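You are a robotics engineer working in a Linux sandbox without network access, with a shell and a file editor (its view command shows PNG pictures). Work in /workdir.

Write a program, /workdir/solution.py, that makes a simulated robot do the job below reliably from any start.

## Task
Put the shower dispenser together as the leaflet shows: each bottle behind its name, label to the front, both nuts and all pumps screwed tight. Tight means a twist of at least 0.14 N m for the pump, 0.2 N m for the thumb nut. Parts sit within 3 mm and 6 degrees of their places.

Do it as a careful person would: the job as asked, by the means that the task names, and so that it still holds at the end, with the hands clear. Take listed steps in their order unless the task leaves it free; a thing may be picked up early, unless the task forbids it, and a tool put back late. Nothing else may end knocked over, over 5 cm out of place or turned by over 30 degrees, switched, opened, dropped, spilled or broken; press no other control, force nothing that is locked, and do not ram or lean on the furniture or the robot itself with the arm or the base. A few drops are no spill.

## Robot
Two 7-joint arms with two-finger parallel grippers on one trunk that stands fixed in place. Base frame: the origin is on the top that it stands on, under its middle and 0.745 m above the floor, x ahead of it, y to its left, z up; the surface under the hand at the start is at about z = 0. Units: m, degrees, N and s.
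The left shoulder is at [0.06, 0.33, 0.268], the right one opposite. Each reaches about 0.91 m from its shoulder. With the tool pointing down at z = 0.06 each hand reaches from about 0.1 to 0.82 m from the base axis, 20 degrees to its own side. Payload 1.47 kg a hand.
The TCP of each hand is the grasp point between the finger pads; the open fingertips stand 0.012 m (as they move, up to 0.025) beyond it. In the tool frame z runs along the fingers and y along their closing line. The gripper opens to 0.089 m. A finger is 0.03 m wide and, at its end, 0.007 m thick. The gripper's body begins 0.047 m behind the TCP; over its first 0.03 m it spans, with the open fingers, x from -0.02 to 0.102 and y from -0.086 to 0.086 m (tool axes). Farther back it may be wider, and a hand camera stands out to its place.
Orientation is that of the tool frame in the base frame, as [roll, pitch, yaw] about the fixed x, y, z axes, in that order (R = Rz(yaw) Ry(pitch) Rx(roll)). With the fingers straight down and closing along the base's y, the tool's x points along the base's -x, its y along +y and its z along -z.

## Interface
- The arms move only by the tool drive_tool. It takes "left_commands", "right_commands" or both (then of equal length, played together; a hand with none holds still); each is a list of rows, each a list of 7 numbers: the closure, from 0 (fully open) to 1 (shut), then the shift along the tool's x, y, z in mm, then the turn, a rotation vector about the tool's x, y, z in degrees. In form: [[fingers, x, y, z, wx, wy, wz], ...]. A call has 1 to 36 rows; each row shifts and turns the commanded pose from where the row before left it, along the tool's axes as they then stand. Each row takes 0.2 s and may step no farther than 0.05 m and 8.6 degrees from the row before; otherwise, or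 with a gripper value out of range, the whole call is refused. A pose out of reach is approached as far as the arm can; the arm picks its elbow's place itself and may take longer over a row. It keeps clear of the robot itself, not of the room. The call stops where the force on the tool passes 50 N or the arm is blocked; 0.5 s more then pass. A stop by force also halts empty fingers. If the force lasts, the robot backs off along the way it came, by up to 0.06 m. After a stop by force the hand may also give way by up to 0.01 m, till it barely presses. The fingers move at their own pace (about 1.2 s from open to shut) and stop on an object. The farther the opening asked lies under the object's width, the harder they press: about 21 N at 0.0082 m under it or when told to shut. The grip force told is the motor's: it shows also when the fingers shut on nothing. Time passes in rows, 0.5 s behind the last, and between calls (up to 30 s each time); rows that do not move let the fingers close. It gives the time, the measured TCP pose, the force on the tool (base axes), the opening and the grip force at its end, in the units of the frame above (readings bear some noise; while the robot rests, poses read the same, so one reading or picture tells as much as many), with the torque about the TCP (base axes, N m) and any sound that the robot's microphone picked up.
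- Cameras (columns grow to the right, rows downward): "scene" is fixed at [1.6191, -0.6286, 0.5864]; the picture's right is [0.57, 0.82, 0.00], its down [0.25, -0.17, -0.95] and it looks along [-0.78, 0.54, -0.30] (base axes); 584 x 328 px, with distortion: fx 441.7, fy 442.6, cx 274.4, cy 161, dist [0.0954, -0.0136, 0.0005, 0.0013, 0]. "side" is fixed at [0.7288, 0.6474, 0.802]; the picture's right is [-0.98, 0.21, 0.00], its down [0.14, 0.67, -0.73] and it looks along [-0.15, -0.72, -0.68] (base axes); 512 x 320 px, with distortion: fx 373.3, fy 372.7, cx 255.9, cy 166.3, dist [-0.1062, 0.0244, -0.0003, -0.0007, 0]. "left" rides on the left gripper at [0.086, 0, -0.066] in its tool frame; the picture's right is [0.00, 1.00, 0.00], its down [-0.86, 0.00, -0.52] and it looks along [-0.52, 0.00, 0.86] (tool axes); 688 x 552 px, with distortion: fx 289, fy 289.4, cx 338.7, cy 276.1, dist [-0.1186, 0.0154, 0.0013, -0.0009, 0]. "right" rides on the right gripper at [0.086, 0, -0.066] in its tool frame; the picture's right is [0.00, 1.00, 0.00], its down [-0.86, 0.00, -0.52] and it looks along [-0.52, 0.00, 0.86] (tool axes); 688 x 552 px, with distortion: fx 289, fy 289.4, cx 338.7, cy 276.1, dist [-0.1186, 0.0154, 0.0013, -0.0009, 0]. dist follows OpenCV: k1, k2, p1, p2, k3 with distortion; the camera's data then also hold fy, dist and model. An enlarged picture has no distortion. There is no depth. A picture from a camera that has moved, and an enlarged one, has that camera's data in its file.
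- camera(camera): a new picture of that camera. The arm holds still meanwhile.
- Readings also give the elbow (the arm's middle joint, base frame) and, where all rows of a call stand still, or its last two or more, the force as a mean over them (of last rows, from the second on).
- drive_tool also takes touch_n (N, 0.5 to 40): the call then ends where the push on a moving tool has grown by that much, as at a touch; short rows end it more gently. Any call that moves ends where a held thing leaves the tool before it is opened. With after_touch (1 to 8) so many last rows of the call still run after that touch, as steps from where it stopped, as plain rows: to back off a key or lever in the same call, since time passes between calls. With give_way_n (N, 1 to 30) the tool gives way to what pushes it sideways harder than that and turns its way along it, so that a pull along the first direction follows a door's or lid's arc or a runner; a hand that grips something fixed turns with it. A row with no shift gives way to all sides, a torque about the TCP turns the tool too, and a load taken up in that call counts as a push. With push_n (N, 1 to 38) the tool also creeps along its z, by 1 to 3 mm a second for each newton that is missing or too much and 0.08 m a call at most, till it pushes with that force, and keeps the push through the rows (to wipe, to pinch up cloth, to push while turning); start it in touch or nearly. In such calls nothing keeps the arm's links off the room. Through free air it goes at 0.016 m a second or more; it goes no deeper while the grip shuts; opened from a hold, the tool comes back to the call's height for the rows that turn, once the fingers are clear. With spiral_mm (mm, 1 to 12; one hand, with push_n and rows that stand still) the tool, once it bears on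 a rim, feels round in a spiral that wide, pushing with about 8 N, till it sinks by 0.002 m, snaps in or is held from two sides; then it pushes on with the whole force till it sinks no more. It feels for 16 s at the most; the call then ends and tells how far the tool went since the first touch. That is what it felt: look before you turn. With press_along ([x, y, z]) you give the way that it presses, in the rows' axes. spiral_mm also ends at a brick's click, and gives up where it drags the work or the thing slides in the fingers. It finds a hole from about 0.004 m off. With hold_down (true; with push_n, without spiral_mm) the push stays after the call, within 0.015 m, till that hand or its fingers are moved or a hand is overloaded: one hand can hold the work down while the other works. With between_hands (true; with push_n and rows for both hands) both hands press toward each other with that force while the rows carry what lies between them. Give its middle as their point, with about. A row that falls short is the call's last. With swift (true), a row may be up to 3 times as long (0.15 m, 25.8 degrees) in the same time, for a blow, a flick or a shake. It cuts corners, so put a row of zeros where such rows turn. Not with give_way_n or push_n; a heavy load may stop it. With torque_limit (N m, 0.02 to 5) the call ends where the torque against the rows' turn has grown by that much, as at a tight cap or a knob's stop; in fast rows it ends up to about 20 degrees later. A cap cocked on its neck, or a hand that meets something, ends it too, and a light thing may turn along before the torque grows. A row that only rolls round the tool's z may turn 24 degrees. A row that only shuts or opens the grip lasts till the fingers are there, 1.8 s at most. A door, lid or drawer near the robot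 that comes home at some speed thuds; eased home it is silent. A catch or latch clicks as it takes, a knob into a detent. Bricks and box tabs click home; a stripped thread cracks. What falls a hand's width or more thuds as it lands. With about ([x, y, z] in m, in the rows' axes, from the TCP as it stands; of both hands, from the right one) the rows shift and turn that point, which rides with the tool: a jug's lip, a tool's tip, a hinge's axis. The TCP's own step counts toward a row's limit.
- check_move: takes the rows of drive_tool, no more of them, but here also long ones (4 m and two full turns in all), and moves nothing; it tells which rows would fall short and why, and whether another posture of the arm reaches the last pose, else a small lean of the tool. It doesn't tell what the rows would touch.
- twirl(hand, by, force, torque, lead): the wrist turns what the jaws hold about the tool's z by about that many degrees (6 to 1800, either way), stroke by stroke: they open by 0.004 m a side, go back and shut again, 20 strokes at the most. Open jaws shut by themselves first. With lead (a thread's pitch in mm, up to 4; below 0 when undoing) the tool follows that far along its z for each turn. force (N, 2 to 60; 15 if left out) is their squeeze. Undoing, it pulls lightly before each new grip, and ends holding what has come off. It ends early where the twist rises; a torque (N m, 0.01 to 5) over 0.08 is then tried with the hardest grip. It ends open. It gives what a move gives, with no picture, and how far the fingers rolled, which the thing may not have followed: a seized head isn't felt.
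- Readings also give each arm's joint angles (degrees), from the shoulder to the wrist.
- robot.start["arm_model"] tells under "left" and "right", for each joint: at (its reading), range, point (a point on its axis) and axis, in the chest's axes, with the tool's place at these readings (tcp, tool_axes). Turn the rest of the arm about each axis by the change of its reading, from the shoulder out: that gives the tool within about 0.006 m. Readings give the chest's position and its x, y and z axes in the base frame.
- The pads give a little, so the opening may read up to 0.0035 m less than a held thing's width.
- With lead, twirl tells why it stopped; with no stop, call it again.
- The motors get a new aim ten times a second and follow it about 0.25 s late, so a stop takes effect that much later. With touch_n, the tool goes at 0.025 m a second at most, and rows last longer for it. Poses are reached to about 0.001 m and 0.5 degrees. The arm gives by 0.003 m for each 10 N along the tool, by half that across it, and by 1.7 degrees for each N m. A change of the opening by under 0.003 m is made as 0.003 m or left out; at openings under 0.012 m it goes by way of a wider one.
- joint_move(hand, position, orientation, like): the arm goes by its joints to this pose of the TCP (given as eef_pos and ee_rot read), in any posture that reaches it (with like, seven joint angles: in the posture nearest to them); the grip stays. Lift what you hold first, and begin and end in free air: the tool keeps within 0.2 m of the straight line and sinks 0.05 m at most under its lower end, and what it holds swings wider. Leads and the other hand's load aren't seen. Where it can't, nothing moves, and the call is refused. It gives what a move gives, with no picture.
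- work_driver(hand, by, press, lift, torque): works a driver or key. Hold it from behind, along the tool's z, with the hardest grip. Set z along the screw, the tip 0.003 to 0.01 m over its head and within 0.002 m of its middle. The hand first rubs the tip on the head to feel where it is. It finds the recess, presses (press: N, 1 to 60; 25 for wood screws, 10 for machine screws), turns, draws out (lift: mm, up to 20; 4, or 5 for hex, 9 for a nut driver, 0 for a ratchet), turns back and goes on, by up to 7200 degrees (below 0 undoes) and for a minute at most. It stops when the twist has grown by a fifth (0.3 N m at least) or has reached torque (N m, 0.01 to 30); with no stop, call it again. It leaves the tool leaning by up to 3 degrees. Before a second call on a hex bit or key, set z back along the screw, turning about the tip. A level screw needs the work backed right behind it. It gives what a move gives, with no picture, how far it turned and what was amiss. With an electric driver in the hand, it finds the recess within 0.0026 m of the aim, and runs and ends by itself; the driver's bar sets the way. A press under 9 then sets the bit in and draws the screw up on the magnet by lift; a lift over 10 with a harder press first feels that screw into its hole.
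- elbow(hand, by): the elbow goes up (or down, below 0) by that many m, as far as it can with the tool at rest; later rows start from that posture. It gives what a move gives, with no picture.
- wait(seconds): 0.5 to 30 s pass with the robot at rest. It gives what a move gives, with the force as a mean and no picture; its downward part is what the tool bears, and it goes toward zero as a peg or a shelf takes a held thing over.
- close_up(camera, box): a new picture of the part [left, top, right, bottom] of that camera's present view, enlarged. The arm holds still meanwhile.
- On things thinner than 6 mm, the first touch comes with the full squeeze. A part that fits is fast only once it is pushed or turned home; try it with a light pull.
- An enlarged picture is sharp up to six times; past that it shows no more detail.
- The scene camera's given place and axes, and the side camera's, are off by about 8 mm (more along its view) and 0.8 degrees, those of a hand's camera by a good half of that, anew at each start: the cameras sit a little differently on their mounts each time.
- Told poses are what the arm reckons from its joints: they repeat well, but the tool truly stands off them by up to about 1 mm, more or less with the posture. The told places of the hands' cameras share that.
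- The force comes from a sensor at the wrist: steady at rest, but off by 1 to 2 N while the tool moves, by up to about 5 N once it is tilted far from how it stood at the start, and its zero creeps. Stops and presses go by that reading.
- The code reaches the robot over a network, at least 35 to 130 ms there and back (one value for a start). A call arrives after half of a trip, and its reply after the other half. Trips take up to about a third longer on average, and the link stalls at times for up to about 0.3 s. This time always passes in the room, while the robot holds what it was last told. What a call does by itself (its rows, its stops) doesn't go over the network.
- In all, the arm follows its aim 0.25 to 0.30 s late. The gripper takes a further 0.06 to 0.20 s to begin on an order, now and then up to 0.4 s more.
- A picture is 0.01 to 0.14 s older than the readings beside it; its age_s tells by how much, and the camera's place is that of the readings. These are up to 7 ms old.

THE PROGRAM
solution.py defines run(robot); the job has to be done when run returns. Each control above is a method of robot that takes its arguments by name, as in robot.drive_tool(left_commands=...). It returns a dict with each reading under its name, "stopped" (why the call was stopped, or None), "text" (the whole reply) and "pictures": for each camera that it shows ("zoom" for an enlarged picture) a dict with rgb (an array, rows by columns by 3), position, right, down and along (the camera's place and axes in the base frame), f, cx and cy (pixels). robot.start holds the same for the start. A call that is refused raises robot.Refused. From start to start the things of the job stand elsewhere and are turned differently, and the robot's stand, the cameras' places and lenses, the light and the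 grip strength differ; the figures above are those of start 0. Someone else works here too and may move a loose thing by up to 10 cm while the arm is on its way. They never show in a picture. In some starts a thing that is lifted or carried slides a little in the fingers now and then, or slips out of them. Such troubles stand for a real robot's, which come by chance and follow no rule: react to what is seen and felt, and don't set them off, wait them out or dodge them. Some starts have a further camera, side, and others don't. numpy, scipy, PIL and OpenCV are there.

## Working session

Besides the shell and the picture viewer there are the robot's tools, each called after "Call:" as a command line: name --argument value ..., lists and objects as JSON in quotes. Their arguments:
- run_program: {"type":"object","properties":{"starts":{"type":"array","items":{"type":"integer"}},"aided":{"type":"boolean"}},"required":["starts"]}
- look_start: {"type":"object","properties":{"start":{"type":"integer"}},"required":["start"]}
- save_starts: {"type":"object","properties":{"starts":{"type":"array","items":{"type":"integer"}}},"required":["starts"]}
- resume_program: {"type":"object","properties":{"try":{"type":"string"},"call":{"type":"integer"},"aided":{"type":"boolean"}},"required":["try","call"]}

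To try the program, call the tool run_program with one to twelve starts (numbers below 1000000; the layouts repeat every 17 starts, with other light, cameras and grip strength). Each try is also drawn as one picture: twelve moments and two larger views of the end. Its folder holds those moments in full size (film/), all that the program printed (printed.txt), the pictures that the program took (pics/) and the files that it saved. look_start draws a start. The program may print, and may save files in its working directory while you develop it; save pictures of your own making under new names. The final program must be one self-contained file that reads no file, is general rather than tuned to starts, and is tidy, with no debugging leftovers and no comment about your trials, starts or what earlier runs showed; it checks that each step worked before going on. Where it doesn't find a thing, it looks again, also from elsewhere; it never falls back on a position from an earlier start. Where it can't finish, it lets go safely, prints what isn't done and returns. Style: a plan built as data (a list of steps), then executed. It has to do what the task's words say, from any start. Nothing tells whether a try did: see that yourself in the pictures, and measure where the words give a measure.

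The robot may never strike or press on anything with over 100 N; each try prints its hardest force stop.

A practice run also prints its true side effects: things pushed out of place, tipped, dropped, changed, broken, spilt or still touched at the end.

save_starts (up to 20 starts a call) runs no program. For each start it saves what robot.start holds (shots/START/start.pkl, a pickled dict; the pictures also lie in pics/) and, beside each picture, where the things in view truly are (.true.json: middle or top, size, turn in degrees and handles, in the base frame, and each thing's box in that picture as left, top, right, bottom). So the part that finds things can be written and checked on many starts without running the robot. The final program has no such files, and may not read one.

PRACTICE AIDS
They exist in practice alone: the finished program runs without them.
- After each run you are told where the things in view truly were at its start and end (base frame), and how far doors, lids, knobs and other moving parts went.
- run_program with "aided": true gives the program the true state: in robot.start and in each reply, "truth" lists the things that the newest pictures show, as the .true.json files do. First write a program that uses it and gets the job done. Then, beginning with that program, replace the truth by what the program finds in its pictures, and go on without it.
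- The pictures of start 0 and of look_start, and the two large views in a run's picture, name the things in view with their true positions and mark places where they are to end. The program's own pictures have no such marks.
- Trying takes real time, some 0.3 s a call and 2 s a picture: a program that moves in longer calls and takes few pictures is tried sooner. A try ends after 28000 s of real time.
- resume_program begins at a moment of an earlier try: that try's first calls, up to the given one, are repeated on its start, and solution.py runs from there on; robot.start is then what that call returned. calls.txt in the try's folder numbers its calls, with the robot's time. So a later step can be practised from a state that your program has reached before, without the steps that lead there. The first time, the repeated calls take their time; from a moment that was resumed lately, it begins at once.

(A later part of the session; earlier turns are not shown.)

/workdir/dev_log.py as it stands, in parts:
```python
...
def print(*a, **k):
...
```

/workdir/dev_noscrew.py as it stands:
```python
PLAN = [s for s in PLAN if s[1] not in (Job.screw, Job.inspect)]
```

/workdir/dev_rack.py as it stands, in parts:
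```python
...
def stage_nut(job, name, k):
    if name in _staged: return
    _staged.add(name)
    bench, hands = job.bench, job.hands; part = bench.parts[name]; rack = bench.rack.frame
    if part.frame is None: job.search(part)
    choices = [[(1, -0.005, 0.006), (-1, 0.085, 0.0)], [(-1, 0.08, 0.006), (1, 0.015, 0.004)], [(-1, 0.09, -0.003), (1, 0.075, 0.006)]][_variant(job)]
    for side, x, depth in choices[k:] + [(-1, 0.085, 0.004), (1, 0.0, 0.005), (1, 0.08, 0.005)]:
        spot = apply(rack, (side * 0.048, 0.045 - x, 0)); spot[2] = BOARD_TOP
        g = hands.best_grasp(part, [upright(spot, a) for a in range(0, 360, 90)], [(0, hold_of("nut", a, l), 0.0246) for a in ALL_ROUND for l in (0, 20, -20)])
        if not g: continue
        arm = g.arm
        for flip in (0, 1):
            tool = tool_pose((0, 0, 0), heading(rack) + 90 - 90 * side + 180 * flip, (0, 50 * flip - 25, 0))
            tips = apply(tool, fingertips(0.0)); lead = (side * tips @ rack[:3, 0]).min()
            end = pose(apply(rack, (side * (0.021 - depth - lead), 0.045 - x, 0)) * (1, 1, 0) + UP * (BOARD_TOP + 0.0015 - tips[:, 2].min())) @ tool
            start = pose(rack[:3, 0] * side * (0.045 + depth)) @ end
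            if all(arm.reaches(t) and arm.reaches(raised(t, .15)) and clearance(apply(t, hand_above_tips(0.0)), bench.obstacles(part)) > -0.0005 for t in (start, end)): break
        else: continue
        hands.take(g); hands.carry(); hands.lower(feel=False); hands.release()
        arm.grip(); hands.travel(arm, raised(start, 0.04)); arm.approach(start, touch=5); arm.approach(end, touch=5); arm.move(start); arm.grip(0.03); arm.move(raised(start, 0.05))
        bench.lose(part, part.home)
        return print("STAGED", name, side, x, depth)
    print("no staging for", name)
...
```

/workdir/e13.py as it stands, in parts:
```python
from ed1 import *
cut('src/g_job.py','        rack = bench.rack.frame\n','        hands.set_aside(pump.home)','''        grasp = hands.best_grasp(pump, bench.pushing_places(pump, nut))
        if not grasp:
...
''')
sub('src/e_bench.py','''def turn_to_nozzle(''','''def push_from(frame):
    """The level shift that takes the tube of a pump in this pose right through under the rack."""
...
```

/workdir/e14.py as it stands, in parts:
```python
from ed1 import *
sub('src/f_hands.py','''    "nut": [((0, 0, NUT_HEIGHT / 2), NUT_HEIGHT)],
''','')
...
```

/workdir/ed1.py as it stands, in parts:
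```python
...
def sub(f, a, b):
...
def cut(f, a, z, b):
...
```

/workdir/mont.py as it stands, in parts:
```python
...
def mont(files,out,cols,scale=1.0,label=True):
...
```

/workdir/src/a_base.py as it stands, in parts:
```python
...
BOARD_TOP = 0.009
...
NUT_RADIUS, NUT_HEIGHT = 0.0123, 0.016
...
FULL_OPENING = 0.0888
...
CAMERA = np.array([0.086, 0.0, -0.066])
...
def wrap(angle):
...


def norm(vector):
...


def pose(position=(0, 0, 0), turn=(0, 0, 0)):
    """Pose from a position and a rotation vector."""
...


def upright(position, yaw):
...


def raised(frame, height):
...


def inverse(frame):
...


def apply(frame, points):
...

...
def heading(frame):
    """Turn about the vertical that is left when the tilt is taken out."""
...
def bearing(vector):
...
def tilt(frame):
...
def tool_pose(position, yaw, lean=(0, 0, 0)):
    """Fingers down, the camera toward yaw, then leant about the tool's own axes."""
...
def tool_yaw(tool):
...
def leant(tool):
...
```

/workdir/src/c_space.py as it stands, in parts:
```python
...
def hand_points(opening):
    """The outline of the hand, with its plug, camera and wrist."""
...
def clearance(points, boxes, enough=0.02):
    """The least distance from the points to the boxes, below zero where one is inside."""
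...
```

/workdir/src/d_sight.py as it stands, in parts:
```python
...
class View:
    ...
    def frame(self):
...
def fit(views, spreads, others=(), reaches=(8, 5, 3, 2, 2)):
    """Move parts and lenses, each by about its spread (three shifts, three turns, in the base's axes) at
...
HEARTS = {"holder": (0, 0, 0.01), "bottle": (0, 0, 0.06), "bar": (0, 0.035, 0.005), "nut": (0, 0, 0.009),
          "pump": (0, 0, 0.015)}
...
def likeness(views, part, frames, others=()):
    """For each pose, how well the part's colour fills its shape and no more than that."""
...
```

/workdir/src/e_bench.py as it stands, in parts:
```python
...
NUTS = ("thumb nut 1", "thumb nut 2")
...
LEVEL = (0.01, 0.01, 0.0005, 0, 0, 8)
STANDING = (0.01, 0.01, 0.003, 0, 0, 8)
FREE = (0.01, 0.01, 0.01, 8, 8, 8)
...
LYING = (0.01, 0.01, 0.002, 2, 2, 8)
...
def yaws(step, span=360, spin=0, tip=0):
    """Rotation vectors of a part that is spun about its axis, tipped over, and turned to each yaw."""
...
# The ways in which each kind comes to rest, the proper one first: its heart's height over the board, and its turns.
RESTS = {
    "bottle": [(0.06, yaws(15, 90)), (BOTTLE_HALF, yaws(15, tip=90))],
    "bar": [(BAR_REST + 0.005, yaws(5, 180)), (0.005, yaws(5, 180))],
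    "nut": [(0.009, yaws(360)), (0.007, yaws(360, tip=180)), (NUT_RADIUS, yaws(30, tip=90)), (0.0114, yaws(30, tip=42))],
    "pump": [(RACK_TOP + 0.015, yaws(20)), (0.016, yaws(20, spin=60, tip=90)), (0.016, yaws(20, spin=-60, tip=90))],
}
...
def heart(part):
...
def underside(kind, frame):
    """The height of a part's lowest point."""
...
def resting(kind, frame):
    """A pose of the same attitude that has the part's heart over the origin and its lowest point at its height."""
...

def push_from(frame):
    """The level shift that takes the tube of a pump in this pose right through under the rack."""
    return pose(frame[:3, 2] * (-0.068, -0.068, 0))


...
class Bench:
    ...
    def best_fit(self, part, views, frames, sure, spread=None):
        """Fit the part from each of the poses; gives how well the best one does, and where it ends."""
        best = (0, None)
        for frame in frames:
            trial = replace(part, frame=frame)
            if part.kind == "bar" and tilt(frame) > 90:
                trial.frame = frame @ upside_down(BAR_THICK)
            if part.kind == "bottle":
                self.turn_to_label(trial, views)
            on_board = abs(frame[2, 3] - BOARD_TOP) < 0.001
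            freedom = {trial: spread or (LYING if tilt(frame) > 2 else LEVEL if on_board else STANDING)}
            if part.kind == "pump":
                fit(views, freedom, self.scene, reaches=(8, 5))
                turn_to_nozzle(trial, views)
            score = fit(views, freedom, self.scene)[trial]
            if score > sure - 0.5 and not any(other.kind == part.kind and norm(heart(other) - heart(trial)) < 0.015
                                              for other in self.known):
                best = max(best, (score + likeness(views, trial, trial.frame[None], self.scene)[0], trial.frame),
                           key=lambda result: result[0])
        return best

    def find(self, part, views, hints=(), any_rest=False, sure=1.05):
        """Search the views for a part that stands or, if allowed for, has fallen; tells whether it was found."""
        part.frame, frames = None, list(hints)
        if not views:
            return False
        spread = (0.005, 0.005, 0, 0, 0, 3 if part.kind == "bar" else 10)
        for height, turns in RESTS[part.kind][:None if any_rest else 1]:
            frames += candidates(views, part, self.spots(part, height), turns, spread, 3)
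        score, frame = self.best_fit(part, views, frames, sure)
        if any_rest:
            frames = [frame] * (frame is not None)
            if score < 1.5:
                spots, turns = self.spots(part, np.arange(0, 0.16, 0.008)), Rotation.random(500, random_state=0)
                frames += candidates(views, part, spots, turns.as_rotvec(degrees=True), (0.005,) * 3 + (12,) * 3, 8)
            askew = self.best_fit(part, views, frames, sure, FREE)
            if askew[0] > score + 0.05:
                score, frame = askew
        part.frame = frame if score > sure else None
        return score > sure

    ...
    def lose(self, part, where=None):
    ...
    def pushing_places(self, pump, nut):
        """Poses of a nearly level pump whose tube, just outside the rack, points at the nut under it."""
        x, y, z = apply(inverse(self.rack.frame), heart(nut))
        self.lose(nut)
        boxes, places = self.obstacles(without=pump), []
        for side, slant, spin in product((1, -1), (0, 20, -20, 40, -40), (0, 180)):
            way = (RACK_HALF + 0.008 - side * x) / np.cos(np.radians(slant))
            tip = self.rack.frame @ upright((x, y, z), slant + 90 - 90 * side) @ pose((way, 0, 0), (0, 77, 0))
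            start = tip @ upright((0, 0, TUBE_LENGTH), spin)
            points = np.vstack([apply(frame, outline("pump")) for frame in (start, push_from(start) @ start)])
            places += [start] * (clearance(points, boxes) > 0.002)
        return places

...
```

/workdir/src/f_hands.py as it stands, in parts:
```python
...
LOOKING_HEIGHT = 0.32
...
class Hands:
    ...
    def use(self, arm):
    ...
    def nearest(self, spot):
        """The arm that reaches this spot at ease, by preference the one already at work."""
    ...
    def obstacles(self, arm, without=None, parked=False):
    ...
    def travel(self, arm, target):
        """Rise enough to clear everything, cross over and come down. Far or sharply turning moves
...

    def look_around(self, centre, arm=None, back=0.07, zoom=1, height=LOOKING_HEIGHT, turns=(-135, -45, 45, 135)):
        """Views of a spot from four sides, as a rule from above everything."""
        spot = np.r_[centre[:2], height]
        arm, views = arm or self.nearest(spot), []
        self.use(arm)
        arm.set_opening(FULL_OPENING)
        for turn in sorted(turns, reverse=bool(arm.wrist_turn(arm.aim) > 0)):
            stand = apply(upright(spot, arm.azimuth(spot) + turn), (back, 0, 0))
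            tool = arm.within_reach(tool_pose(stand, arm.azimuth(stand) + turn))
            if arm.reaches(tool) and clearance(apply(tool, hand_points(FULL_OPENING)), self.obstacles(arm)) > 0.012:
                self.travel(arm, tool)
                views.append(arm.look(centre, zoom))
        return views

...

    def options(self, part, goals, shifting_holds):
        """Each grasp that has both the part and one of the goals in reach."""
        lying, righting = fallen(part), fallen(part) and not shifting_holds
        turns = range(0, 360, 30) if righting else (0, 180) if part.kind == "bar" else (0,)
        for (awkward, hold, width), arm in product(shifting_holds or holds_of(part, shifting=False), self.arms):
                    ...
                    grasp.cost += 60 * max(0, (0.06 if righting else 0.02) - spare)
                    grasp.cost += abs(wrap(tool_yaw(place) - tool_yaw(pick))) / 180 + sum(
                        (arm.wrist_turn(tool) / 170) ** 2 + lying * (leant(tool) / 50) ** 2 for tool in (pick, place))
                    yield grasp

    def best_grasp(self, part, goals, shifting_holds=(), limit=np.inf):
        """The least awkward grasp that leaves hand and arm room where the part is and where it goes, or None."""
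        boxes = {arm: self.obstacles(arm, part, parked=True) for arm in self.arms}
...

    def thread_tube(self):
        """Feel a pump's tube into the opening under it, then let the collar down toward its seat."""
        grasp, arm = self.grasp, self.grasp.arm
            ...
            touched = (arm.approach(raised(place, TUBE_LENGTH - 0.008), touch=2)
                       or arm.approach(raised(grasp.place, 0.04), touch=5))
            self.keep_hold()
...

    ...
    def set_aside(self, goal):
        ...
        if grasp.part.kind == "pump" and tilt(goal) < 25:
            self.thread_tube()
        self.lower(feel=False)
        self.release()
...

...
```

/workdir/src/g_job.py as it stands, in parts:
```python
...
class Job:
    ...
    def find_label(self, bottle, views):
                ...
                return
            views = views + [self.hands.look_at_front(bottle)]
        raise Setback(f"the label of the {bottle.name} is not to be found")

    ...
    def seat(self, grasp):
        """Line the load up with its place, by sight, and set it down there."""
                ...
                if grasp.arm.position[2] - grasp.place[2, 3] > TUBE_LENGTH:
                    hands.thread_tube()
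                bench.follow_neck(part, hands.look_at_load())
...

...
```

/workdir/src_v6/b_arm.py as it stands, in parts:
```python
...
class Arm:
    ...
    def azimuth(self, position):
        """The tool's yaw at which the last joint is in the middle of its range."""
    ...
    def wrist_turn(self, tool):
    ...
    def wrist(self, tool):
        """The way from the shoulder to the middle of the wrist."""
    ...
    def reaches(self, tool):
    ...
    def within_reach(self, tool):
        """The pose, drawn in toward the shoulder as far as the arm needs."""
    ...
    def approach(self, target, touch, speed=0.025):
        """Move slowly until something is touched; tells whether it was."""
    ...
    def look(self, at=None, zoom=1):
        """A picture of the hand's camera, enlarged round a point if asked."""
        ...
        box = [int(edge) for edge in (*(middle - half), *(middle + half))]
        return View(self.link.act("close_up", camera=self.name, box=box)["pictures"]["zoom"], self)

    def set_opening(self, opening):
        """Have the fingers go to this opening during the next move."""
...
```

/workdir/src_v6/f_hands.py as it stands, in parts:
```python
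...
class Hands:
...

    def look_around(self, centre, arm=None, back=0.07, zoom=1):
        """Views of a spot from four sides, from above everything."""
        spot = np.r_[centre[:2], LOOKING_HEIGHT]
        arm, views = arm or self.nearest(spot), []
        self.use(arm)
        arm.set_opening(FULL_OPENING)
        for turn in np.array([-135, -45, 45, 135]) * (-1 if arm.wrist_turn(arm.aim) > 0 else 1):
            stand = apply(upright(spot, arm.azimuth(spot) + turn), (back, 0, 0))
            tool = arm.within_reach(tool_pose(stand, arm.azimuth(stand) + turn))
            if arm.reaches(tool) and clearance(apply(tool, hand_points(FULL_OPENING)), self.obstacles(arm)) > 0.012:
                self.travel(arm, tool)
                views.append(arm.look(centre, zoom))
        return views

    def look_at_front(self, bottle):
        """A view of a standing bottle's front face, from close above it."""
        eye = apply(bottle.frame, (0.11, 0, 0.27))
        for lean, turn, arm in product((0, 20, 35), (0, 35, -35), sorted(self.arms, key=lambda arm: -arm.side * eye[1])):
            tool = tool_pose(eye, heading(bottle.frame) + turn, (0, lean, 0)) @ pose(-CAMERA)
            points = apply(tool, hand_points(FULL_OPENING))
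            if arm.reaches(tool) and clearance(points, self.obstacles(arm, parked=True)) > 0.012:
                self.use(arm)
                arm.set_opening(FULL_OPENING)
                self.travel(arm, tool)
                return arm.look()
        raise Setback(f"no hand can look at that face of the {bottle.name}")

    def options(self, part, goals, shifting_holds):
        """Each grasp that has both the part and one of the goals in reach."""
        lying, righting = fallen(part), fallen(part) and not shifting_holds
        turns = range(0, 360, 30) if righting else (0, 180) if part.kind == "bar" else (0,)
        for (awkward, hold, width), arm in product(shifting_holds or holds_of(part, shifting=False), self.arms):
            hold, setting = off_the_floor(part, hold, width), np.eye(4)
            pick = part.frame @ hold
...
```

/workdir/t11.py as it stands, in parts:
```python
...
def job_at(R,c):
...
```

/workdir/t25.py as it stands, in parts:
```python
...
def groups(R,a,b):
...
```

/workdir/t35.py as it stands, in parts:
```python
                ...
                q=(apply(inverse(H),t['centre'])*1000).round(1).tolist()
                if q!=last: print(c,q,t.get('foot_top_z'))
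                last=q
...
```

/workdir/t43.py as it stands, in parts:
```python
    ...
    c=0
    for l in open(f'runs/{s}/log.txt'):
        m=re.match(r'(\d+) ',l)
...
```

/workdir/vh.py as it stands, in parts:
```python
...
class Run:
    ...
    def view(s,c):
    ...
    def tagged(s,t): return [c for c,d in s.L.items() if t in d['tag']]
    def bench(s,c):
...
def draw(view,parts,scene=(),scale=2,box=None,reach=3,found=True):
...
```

```bash
cd /workdir && cat > e15.py <<'E'
from ed1 import *
sub('src/e_bench.py','''            on_board = abs(frame[2, 3] - BOARD_TOP) < 0.001
            freedom = {trial: spread or (LYING if tilt(frame) > 2 else LEVEL if on_board else STANDING)}
''','''            freedom = {trial: spread or freedom_of(trial)}
''')
sub('src/e_bench.py','''def push_from(''','''def freedom_of(part):
    """How a fit may move a part that is taken to be at rest."""
    if part.kind == "nut" and abs(underside("nut", part.frame) - BOARD_TOP) < 0.001:
        return LEVEL
    return LYING if tilt(part.frame) > 2 else STANDING


def nut_at_rest(frame):
    """The nearest pose in which a nut can lie on the board."""
    tip = min(NUT_TIPS, key=lambda tip: abs(tip - tilt(frame)))
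    spot = np.r_[apply(frame, HEARTS["nut"])[:2], BOARD_TOP]
    return upright(spot, bearing(frame[:3, 2])) @ resting("nut", pose(turn=(0, tip, 0)))


def push_from(''')
sub('src/e_bench.py','''    "nut": [(0.009, yaws(360)), (0.007, yaws(360, tip=180)), (NUT_RADIUS, yaws(30, tip=90)), (0.0114, yaws(30, tip=42))],
''','''    "nut": [(height, yaws(30 if tip % 180 else 360, tip=tip)) for tip, height in NUT_TIPS.items()],
''')
sub('src/e_bench.py','''RESTS = {
''','''NUT_TIPS = {0: 0.009, 180: 0.007, 90: NUT_RADIUS, 42: 0.0114}
RESTS = {
''')
sub('src/e_bench.py','''            askew = self.best_fit(part, views, frames, sure, FREE)
''','''            askew = self.best_fit(part, views, frames, sure, FREE)
            if part.kind == "nut" and askew[0] and -0.004 < underside("nut", askew[1]) - BOARD_TOP < 0.009:
                askew = self.best_fit(part, views, [nut_at_rest(askew[1])], sure)
''')
sub('src/e_bench.py','''        x, y, z = apply(inverse(self.rack.frame), heart(nut))
        self.lose(nut)''','''        x, y, _ = apply(inverse(self.rack.frame), heart(nut))
        self.lose(nut)''')
sub('src/e_bench.py','upright((x, y, z), slant','upright((x, y, 0.009), slant')
sub('src/f_hands.py','''    def thread_tube(self):
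        """Feel a pump's tube into the opening under it, then let the collar down toward its seat."""''','''    def thread_tube(self, height):
        """Feel a pump's tube into the opening under it, then let the collar down to this height over its seat."""''')
sub('src/f_hands.py','or arm.approach(raised(grasp.place, 0.04), touch=5))','or arm.approach(raised(grasp.place, height), touch=5))')
sub('src/f_hands.py','            self.thread_tube()\n','            self.thread_tube(0.016)\n')
sub('src/g_job.py','hands.thread_tube()','hands.thread_tube(0.04)')
sub('src/f_hands.py','''                    grasp.cost += abs(wrap(tool_yaw(place) - tool_yaw(pick))) / 180 + sum(
                        (arm.wrist_turn(tool) / 170) ** 2 + lying * (leant(tool) / 50) ** 2 for tool in (pick, place))
''','''                    grasp.cost += abs(wrap(tool_yaw(place) - tool_yaw(pick))) / 180
                    for tool in (pick, place):
                        grasp.cost += (arm.wrist_turn(tool) / 170) ** 2 + lying * (leant(tool) / 50) ** 2
                        # Reaching far outward swings the shoulder's housing toward the leaflet.
                        grasp.cost += max(0, arm.side * bearing(arm.wrist(tool)) - 25) / 10
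''')
E
python3 e15.py && cat > t44.py <<'E'
"""refit all nut searches in given runs against truth"""
from t11 import *
for s in sys.argv[1:]:
    R=Run(s); groups=[]; cur=[]; print('==',s)
    for l in open(f'runs/{s}/log.txt'):
        m=re.match(r'(\d+) (camera|close_up) \w+ look_around',l)
        if m:
            if m[2]=='close_up': cur.pop()
            cur.append(int(m[1]))
        m=re.match(r'  # find (.*) (True|False)',l)
        if m:
            if 'nut' in m[1] and cur and cur[0]>60: groups.append((m[1],m[2],cur))
            cur=[]
    for name,was,cs in groups:
        J=job_at(R,cs[-1]); B=J.bench; H=B.holder.frame; p=B.parts[name]; z='zoom' in R.L[cs[-1]]['cams']
        ok=B.find(p,[R.view(c) for c in cs],[p.frame] if z and p.frame is not None else [],True,.95 if z else 1.05)
        T=[t for c in cs for t in R.L[c]['truth'] or [] if 'nut' in t['name']]
        if ok:
            c=apply(p.frame,(0,0,.008)); t=min(T,key=lambda t:norm(c-t['centre'])) if T else None
            print(cs[-1],len(cs),'z' if z else 'w',was,'tilt',round(tilt(p.frame)),'err',t and (c-t['centre'])*1000,t and t.get('foot_top_z'))
        else: print(cs[-1],len(cs),'z' if z else 'w',was,'-')
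        R._v={}
E
timeout 570 python3 t44.py 035_start4 035_start15 035_start8 035_start2 035_start6 034_start8
```

```text
== 035_start4
129 4 w False -
141 4 w True tilt 0 err [-0.3  1.5 -0.1] [0.009, 0.025]
155 4 z True tilt 0 err [-0.8  2.1  0.1] [0.009, 0.025]
174 4 w False -
186 4 w True tilt 0 err [-0.4  0.8 -0.1] [0.009, 0.025]
200 4 z True tilt 0 err [-0.8  2.   0.2] [0.009, 0.025]
209 4 w False -
221 4 w True tilt 0 err [-0.4  0.9 -0.1] [0.009, 0.025]
235 4 z True tilt 180 err [-0.8  0.7  6.9] [0.009, 0.025]
== 035_start15
132 4 w True tilt 42 err [ 2.4 -1.3  2.6] [0.009, 0.025]
143 3 z True tilt 0 err [ 0.5  1.5 -0.1] [0.009, 0.025]
162 4 w False -
168 2 w False -
177 4 w True tilt 180 err [ 0.3  2.9 -0. ] [0.009, 0.025]
193 4 z False -
203 4 w True tilt 180 err [-2.4  7.4 -0.1] [0.009, 0.025]
219 4 z False -
227 4 w False -
235 4 w False -
241 2 w False -
250 4 w True tilt 0 err [ 1.1  0.8 -0.1] [0.009, 0.025]
263 3 z True -
321 4 w True tilt 0 err [ 1.2  0.9 -0.1] [0.009, 0.025]
333 4 z True tilt 0 err [0.7 0.2 0.2] [0.009, 0.025]
== 035_start8
144 4 w False -
156 4 w True tilt 0 err [1.3 1.3 0.4] [0.009, 0.025]
170 4 z True tilt 0 err [1.  1.4 0.7] [0.009, 0.025]
230 4 w True tilt 0 err [1.5 1.4 0.4] [0.009, 0.025]
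244 4 z True tilt 0 err [1.2 1.6 0.7] [0.009, 0.025]
== 035_start2
133 4 w False -
143 4 w True tilt 0 err [-0.   0.5  0.2] [0.009, 0.025]
157 4 z True tilt 0 err [ 0.5 -0.1  0.3] [0.009, 0.025]
204 4 w True tilt 0 err [ 1.   1.1 -0.2] [0.009, 0.025]
216 4 z True tilt 0 err [-0.2  1.3 -0.2] [0.009, 0.025]
236 4 w True tilt 0 err [ 0.8  0.2 -0.1] [0.009, 0.025]
248 4 z True tilt 1 err [0.7 0.3 2. ] [0.009, 0.025]
== 035_start6
153 4 w False -
163 3 w True tilt 0 err [1.  0.8 0.6] [0.009, 0.025]
177 4 z True tilt 0 err [0.6 1.5 0.6] [0.009, 0.025]
196 4 w False -
206 3 w True tilt 0 err [0.6 0.9 0.6] [0.009, 0.025]
220 4 z True tilt 2 err [0.  0.7 2.1] [0.009, 0.025]
280 4 w True tilt 0 err [0.5 0.3 0.4] [0.009, 0.025]
296 4 z True tilt 0 err [0.6 1.4 0.8] [0.009, 0.025]
== 034_start8
135 4 w True tilt 90 err [ 0.8  1.1 -0.3] [0.008, 0.036]
148 4 z True tilt 90 err [0.9 0.8 0.4] [0.008, 0.036]
158 4 w True tilt 90 err [ 0.7  1.  -0.3] [0.008, 0.036]
170 4 z True tilt 90 err [0.9 1.1 0.5] [0.008, 0.036]
```

```bash
cd /workdir && cat > t45.py <<'E'
from t11 import *
from mont import mont
R=Run('035_start15'); ims=[]
for a,b in ((178,193),(251,263),(163,168)):
    cs=[c for c in R.L if a<=c<=b and ('zoom' in R.L[c]['cams'] or a==163)]; J=job_at(R,cs[-1]); B=J.bench; p=B.parts[NUTS[0]]
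    p.frame=B.holder.frame@pose((.091,.263,0)); V=[R.view(c) for c in cs]
    print(fit(V,{p:LEVEL},B.scene)[p],likeness(V,p,p.frame[None],[o for o in B.scene if o is not p]),[round(likeness([v],p,p.frame[None],[o for o in B.scene if o is not p])[0],2) for v in V])
    ims+=[draw(v,[p],B.scene,2 if a!=163 else 4,300) for v in V]+[np.zeros((300,300,3),np.uint8)]*(4-len(V))
mont(ims,'v/u.png',4,.9)
E
python3 t45.py
```

```text
0.4583333333333333 [0.4] [np.float64(0.0), np.float64(0.36), np.float64(0.0), np.float64(0.0)]
0.5238095238095238 [0.3] [np.float64(0.31), np.float64(0.0), np.float64(0.0)]
0.4714285714285714 [0.] [np.float64(0.0), np.float64(0.0)]
```

View /workdir/v/u.png

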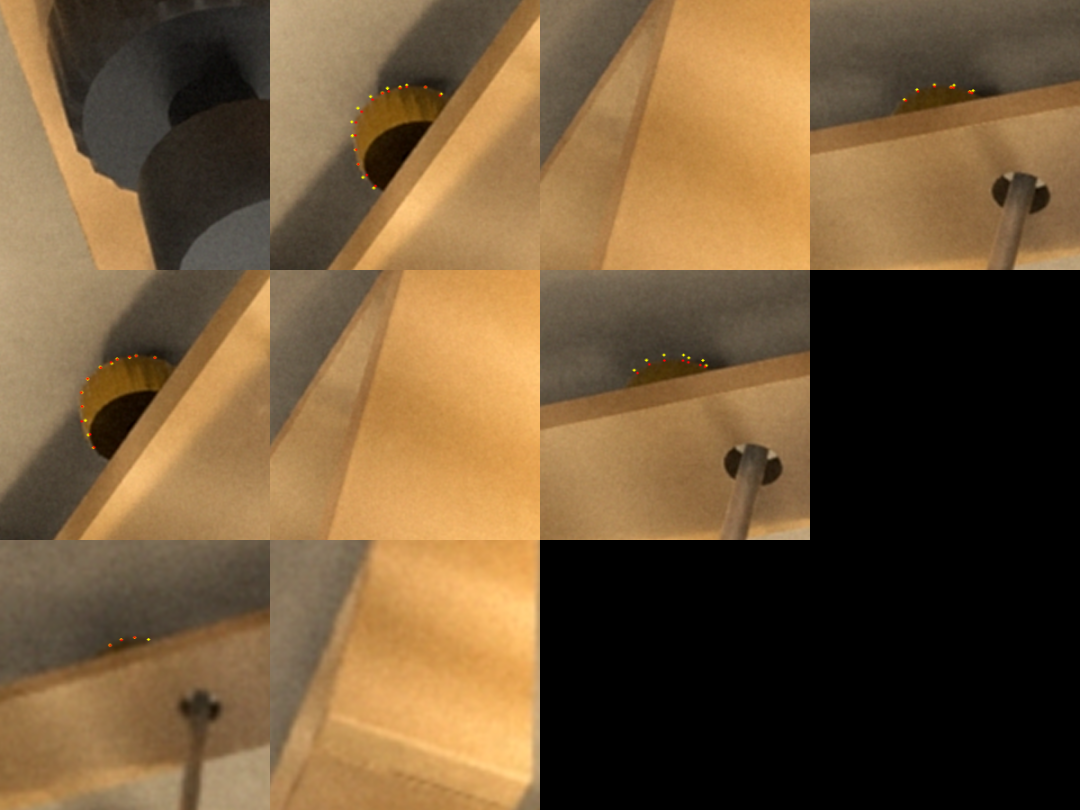

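```bash
cd /workdir && cat > e16.py <<'E'
from ed1 import *
cut('src/f_hands.py','    def look_around(','    def options(','''    def look_around(self, centre, arm=None, back=0.07, zoom=1):
        """Views of a spot from four sides, from above everything."""
        spot = np.r_[centre[:2], LOOKING_HEIGHT]
        arm, views = arm or self.nearest(spot), []
        for turn in np.array([-135, -45, 45, 135]) * (-1 if arm.wrist_turn(arm.aim) > 0 else 1):
            stand = apply(upright(spot, arm.azimuth(spot) + turn), (back, 0, 0))
            views += self.look_from([(arm, arm.within_reach(tool_pose(stand, arm.azimuth(stand) + turn)))], centre, zoom)
        return views

    def look_from(self, stands, at, zoom):
        """The view, as a list, from the first of these arms and poses that is free and in reach."""
        for arm, tool in stands:
            points = apply(tool, hand_points(FULL_OPENING))
            if arm.reaches(tool) and clearance(points, self.obstacles(arm, parked=True)) > 0.012:
                self.use(arm)
                arm.set_opening(FULL_OPENING)
                self.travel(arm, tool)
                return [arm.look(at, zoom)]
        return []

    def look_at_front(self, frame, eye, leans, zoom=1):
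        """The view, as a list, of a frame's origin from a place in front of it."""
        eye = apply(frame, eye)
        arms = sorted(self.arms, key=lambda arm: -arm.side * frame[1, 3])
        return self.look_from([(arm, tool_pose(eye, heading(frame) + turn, (0, lean, 0)) @ pose(-CAMERA))
                               for lean, turn, arm in product(leans, (0, 35, -35), arms)], frame[:3, 3], zoom)

    def look_under(self, centre, zoom=1):
        """Views of a spot from low down on either side of the rack."""
        sides = [upright(centre, heading(self.bench.rack.frame) + turn) for turn in (-160, 160, 20, -20)]
        return [view for side in sides for view in self.look_at_front(side, (0.28, 0, 0.24), (0, -20), zoom)]

''')
sub('src/g_job.py','''            views = views + [self.hands.look_at_front(bottle)]
''','''            views = views + self.hands.look_at_front(bottle.frame, (0.11, 0, 0.27), (0, 20, 35))
''')
E
python3 e16.py && sed -i 's/> -0.0005 for t/> -0.004 for t/' dev_rack.py && ./build.sh dev_noscrew.py dev_rack.py dev_log.py && cat > t46.py <<'E'
from t11 import *
for run in ['035_start4','035_start6','035_start15','035_start2','027_start33']:
    R=Run(run); c=[c for c in R.tagged('take') if np.array(R.L[c]['parts'].get('locking bar'))[2,3]>.1][0]; J=job_at(R,c); B=J.bench; out=[]
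    J.hands.use=lambda a:None; J.hands.travel=lambda a,t: out.append(f"{a.name[0]} yaw {wrap(tool_yaw(t)-heading(B.rack.frame)):.0f} L{leant(t):.0f} z{t[2,3]:.2f}")
    for a in J.hands.arms: a.look=lambda *k:1
    J.hands.look_under(B.rack.frame[:3,3]); print(run,out)
E
python3 t46.py; python3 t38.py | cut -c1-220
```

```text
2041 solution.py
035_start4 ['l yaw -160 L0 z0.18', 'l yaw 160 L0 z0.18', 'l yaw 20 L0 z0.18', 'l yaw -20 L0 z0.18']
035_start6 ['l yaw -160 L0 z0.18', 'l yaw 160 L0 z0.18', 'l yaw 20 L0 z0.18']
035_start15 ['l yaw -160 L0 z0.18', 'l yaw 160 L0 z0.18', 'r yaw 20 L0 z0.18', 'l yaw 15 L0 z0.18']
035_start2 ['l yaw -160 L0 z0.18', 'l yaw 160 L0 z0.18', 'l yaw 20 L0 z0.18', 'l yaw -20 L0 z0.18']
027_start33 ['l yaw -160 L0 z0.18', 'l yaw 160 L0 z0.18', 'l yaw 20 L0 z0.18', 'l yaw -20 L0 z0.18']
027_start33 [515.3 -80. ] 0 l c4.0 dir-20 L57 room17 sp176 | l c3.8 dir0 L57 room17 sp231 | l c3.6 dir0 L57 room17 sp207 | l c3.4 dir0 L57 room17 sp160 | l c3.3 dir0 L57 room17 sp98
027_start35 [515.3  71.3] 0 l c5.5 dir-20 L57 room19 sp112 | l c5.4 dir-20 L57 room19 sp74 | l c5.2 dir0 L57 room19 sp138 | l c4.9 dir0 L57 room19 sp97 | l c4.6 dir-180 L57 room19 sp51
027_start40 [413.3  39.2] -45 NONE/12 | l c4.8 dir-140 L57 room8 sp65 | l c8.1 dir-140 L47 room18 sp55 | l c5.6 dir-160 L57 room18 sp84 | l c4.5 dir40 L57 room17 sp41
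033_start4 [514.4 -29.5] 0 l c4.5 dir-20 L57 room18 sp160 | l c4.3 dir-20 L57 room18 sp118 | l c4.1 dir-20 L57 room18 sp91 | l c3.9 dir0 L57 room18 sp144 | l c3.6 dir0 L57 room18 sp84
032_start7 [514.5  19.7] 0 l c5.0 dir-20 L57 room17 sp138 | l c4.7 dir-20 L57 room17 sp98 | l c4.6 dir-20 L57 room17 sp71 | l c4.4 dir0 L57 room17 sp122 | l c4.1 dir0 L57 room17 sp65
027_start15 [457.3 -10.1] 45 l c7.8 dir-40 L57 room17 sp-31 | r c4.6 dir20 L57 room3 sp74 | l c7.6 dir-40 L57 room17 sp44 | l c7.4 dir-40 L57 room17 sp95 | l c5.5 dir-160 L47 room9 sp120
027_start34 [515.2 -30.4] 0 l c4.5 dir-20 L57 room17 sp160 | l c4.3 dir-20 L57 room17 sp119 | l c4.1 dir-20 L57 room17 sp91 | l c3.9 dir0 L57 room17 sp144 | l c3.6 dir0 L57 room17 sp84
027_start36 [515.   70.2] 0 l c5.4 dir-20 L57 room18 sp112 | l c5.4 dir-20 L57 room18 sp74 | l c5.2 dir0 L57 room18 sp138 | l c4.9 dir0 L57 room18 sp97 | l c6.0 dir0 L47 room18 sp58
027_start37 [515.4 -30.1] 0 l c4.5 dir-20 L57 room17 sp159 | l c4.3 dir-20 L57 room17 sp118 | l c4.1 dir-20 L57 room17 sp90 | l c3.9 dir0 L57 room17 sp143 | l c3.6 dir0 L57 room17 sp83
028_start1 [514.2  69.6] 0 l c5.4 dir-20 L57 room17 sp115 | l c5.2 dir-20 L57 room17 sp77 | l c5.2 dir0 L57 room17 sp141 | l c4.9 dir0 L57 room17 sp99 | l c4.6 dir-180 L57 room17 sp51
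033_start2 [515.3  70.8] 0 l c5.4 dir-20 L57 room18 sp112 | l c5.4 dir-20 L57 room18 sp74 | l c5.2 dir0 L57 room18 sp138 | l c4.9 dir0 L57 room18 sp97 | l c4.6 dir-180 L57 room18 sp51
```

```bash
cd /workdir && sed -i 's/(0.28, 0, 0.24), (0, -20)/(0.28, 0, 0.255), (0, -20)/' src/f_hands.py && ./build.sh dev_noscrew.py dev_rack.py dev_log.py
```

```text
2041 solution.py
```

Call:
run_program --starts '[4,32,19,23]' --aided true

```text
start 4: the program ran to its end; ended at 811 s after 445 calls; force stops 0; side effects: none; picture: runs/036_start4/film.png
truly, at the start (base frame, m): shampoo bottle middle [0.56, -0.288, 0.075], turned 96.0 degrees; shower gel bottle middle [0.47, -0.23, 0.075], turned 82.0 degrees; hand soap bottle middle [0.65, -0.346, 0.075], turned 94.0 degrees; locking bar middle [0.655, -0.03, 0.024], turned 90.0 degrees; pump middle [0.635, 0.247, 0.091], turned -180.0 degrees; pump middle [0.56, 0.247, 0.091], turned -180.0 degrees; pump middle [0.485, 0.247, 0.091], turned -180.0 degrees; thumb nut middle [0.662, 0.148, 0.017], turned -32.0 degrees; thumb nut middle [0.57, 0.16, 0.017], turned 90.0 degrees; shower dispenser leaflet middle [0.223, 0.019, 0.133], turned 86.0 degrees; dispenser holder middle [0.515, -0.03, 0.077], turned 90.0 degrees; beige work board middle [0.56, -0.03, 0.061], turned 90.0 degrees
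truly, at the end (base frame, m): shampoo bottle middle [0.514, -0.1, 0.087], turned 90.0 degrees; shower gel bottle middle [0.515, -0.029, 0.087], turned 89.0 degrees; hand soap bottle middle [0.514, 0.041, 0.087], turned 90.0 degrees; locking bar middle [0.515, -0.029, 0.129], turned 90.0 degrees; pump middle [0.634, 0.247, 0.091], turned -180.0 degrees; pump middle [0.56, 0.248, 0.091], turned -180.0 degrees; pump middle [0.485, 0.247, 0.091], turned -180.0 degrees; thumb nut middle [0.515, -0.152, 0.146], turned 14.0 degrees; thumb nut middle [0.515, 0.092, 0.146], turned 153.0 degrees; shower dispenser leaflet middle [0.223, 0.019, 0.133], turned 86.0 degrees
[84] NOTE heard: thud | stopped in row 18 (right hand): the held thing left the tool; the commanded pose is now the measured one
[84] stand the hand soap bottle behind its name: the right hand did not arrive (stopped in row 18 (right hand): the held thing left the tool; the commanded pose is now the measured one)
[215] STAGED thumb nut 1 -1 0.09 -0.003
[259] set thumb nut 1 on its thread: the fingers did not close on the thumb nut 1
[382] NOTE heard: thud | stopped in row 16 (right hand): the held thing left the tool; the commanded pose is now the measured one
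[382] set thumb nut 1 on its thread: the right hand did not arrive (stopped in row 16 (right hand): the held thing left the tool; the commanded pose is now the measured one)
[426] no staging for thumb nut 2
[445] The dispenser is put together.
[445] real time 1261 cpu 114 turned []

start 32: the program ran to its end; ended at 417 s after 257 calls; force stops 0; side effects: none; picture: runs/036_start32/film.png
truly, at the start (base frame, m): shampoo bottle middle [0.671, -0.161, 0.075], turned 141.0 degrees; shower gel bottle middle [0.566, -0.184, 0.075], turned 127.0 degrees; hand soap bottle middle [0.775, -0.138, 0.075], turned 139.0 degrees; locking bar middle [0.555, 0.089, 0.024], turned 135.0 degrees; pump middle [0.345, 0.27, 0.091], turned -135.0 degrees; pump middle [0.292, 0.217, 0.091], turned -135.0 degrees; pump middle [0.239, 0.164, 0.091], turned -135.0 degrees; thumb nut middle [0.429, 0.225, 0.017], turned 180.0 degrees; thumb nut middle [0.361, 0.163, 0.017], turned 135.0 degrees; shower dispenser leaflet middle [0.271, -0.186, 0.076], turned 135.0 degrees; beige work board middle [0.488, 0.021, 0.061], turned 135.0 degrees; dispenser holder middle [0.456, -0.011, 0.077], turned 135.0 degrees
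truly, at the end (base frame, m): shampoo bottle middle [0.506, -0.061, 0.087], turned 135.0 degrees; shower gel bottle middle [0.456, -0.011, 0.087], turned 135.0 degrees; hand soap bottle middle [0.407, 0.039, 0.087], turned 135.0 degrees; locking bar middle [0.456, -0.009, 0.129], turned 135.0 degrees; pump middle [0.345, 0.27, 0.091], turned -135.0 degrees; pump middle [0.292, 0.217, 0.091], turned -135.0 degrees; pump middle [0.239, 0.164, 0.091], turned -135.0 degrees; thumb nut middle [0.323, 0.236, 0.017], turned -165.0 degrees; thumb nut middle [0.543, -0.097, 0.146], turned 138.0 degrees; shower dispenser leaflet middle [0.271, -0.186, 0.076], turned 135.0 degrees
[128] STAGED thumb nut 1 -1 0.08 0.006
[166] set thumb nut 1 on its thread: joint_move was refused: it found no way there; nothing moved
[200] stage: joint_move was refused: it found no way there; nothing moved
[219] set thumb nut 2 on its thread: joint_move was refused: it found no way there; nothing moved
[238] set thumb nut 2 on its thread: joint_move was refused: it found no way there; nothing moved
[257] set thumb nut 2 on its thread: joint_move was refused: it found no way there; nothing moved
[257] Not done: set thumb nut 2 on its thread; clear the hands
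[257] real time 585 cpu 48 turned []

start 19: the program ran to its end; ended at 543 s after 315 calls; force stops 0; side effects: none; picture: runs/036_start19/film.png
truly, at the start (base frame, m): shampoo bottle middle [0.576, -0.176, 0.075], turned 31.0 degrees; shower gel bottle middle [0.47, -0.13, 0.075], turned 82.0 degrees; hand soap bottle middle [0.666, -0.239, 0.075], turned -76.0 degrees; locking bar middle [0.655, 0.07, 0.024], turned 90.0 degrees; pump middle [0.635, 0.347, 0.091], turned -180.0 degrees; pump middle [0.56, 0.347, 0.091], turned -180.0 degrees; pump middle [0.485, 0.347, 0.091], turned -180.0 degrees; thumb nut middle [0.65, 0.26, 0.017], turned 90.0 degrees; thumb nut middle [0.578, 0.267, 0.017], turned 37.0 degrees; shower dispenser leaflet middle [0.233, 0.099, 0.133], turned 89.0 degrees; dispenser holder middle [0.515, 0.07, 0.077], turned 90.0 degrees; beige work board middle [0.56, 0.07, 0.061], turned 90.0 degrees
truly, at the end (base frame, m): shampoo bottle middle [0.514, 0.0, 0.087], turned 90.0 degrees; shower gel bottle middle [0.514, 0.07, 0.087], turned 90.0 degrees; hand soap bottle middle [0.514, 0.141, 0.087], turned 90.0 degrees; locking bar middle [0.515, 0.07, 0.129], turned 90.0 degrees; pump middle [0.635, 0.347, 0.091], turned -180.0 degrees; pump middle [0.56, 0.347, 0.091], turned -180.0 degrees; pump middle [0.485, 0.347, 0.091], turned -179.0 degrees; thumb nut middle [0.515, -0.052, 0.146], turned -71.0 degrees; thumb nut middle [0.515, 0.192, 0.146], turned 100.0 degrees; shower dispenser leaflet middle [0.245, 0.099, 0.133], turned 86.0 degrees
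[78] stand the hand soap bottle behind its name: the right hand did not arrive (stopped in row 4 (right hand): the held thing left the tool; the commanded pose is now the measured one)
[143] STAGED thumb nut 1 1 -0.005 0.006
[189] NOTE the left upper arm leant on something, up to 6 N
[190] NOTE left hand out of reach, approached as far as the arm can: row 1 | the left upper arm leant on something, up to 4 N
[191] NOTE the left upper arm leant on something, up to 19 N
[298] no staging for thumb nut 2
[315] The dispenser is put together.
[315] real time 790 cpu 79 turned []

start 23: the program ran to its end; ended at 638 s after 348 calls; force stops 0; side effects: none; picture: runs/036_start23/film.png
truly, at the start (base frame, m): shampoo bottle middle [0.263, -0.175, 0.075], turned 51.0 degrees; shower gel bottle middle [0.221, -0.064, 0.075], turned 56.0 degrees; hand soap bottle middle [0.286, -0.28, 0.075], turned 49.0 degrees; locking bar middle [0.513, -0.06, 0.024], turned 45.0 degrees; pump middle [0.695, 0.15, 0.091], turned 135.0 degrees; pump middle [0.642, 0.203, 0.091], turned 135.0 degrees; pump middle [0.588, 0.256, 0.091], turned 135.0 degrees; thumb nut middle [0.644, 0.093, 0.017], turned 11.0 degrees; thumb nut middle [0.587, 0.134, 0.017], turned 45.0 degrees; shower dispenser leaflet middle [0.269, 0.297, 0.133], turned 67.0 degrees; dispenser holder middle [0.414, 0.039, 0.077], turned 45.0 degrees; beige work board middle [0.445, 0.007, 0.061], turned 45.0 degrees
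truly, at the end (base frame, m): shampoo bottle middle [0.364, -0.01, 0.087], turned 45.0 degrees; shower gel bottle middle [0.413, 0.039, 0.087], turned 45.0 degrees; hand soap bottle middle [0.462, 0.088, 0.087], turned 45.0 degrees; locking bar middle [0.412, 0.039, 0.129], turned 45.0 degrees; pump middle [0.695, 0.15, 0.091], turned 134.0 degrees; pump middle [0.641, 0.204, 0.091], turned 138.0 degrees; pump middle [0.588, 0.256, 0.091], turned 135.0 degrees; thumb nut middle [0.5, 0.125, 0.146], turned 43.0 degrees; thumb nut middle [0.327, -0.047, 0.146], turned 68.0 degrees; shower dispenser leaflet middle [0.269, 0.297, 0.133], turned 67.0 degrees
[84] stand the hand soap bottle behind its name: the right hand did not arrive (stopped in row 4 (right hand): the held thing left the tool; the commanded pose is now the measured one)
[122] no staging for thumb nut 1
[160] STAGED thumb nut 2 -1 0.085 0.004
[311] set thumb nut 2 on its thread: the right hand did not arrive (stopped in row 6 (right hand): the held thing left the tool; the commanded pose is now the measured one)
[348] The dispenser is put together.
[348] real time 943 cpu 91 turned []
```

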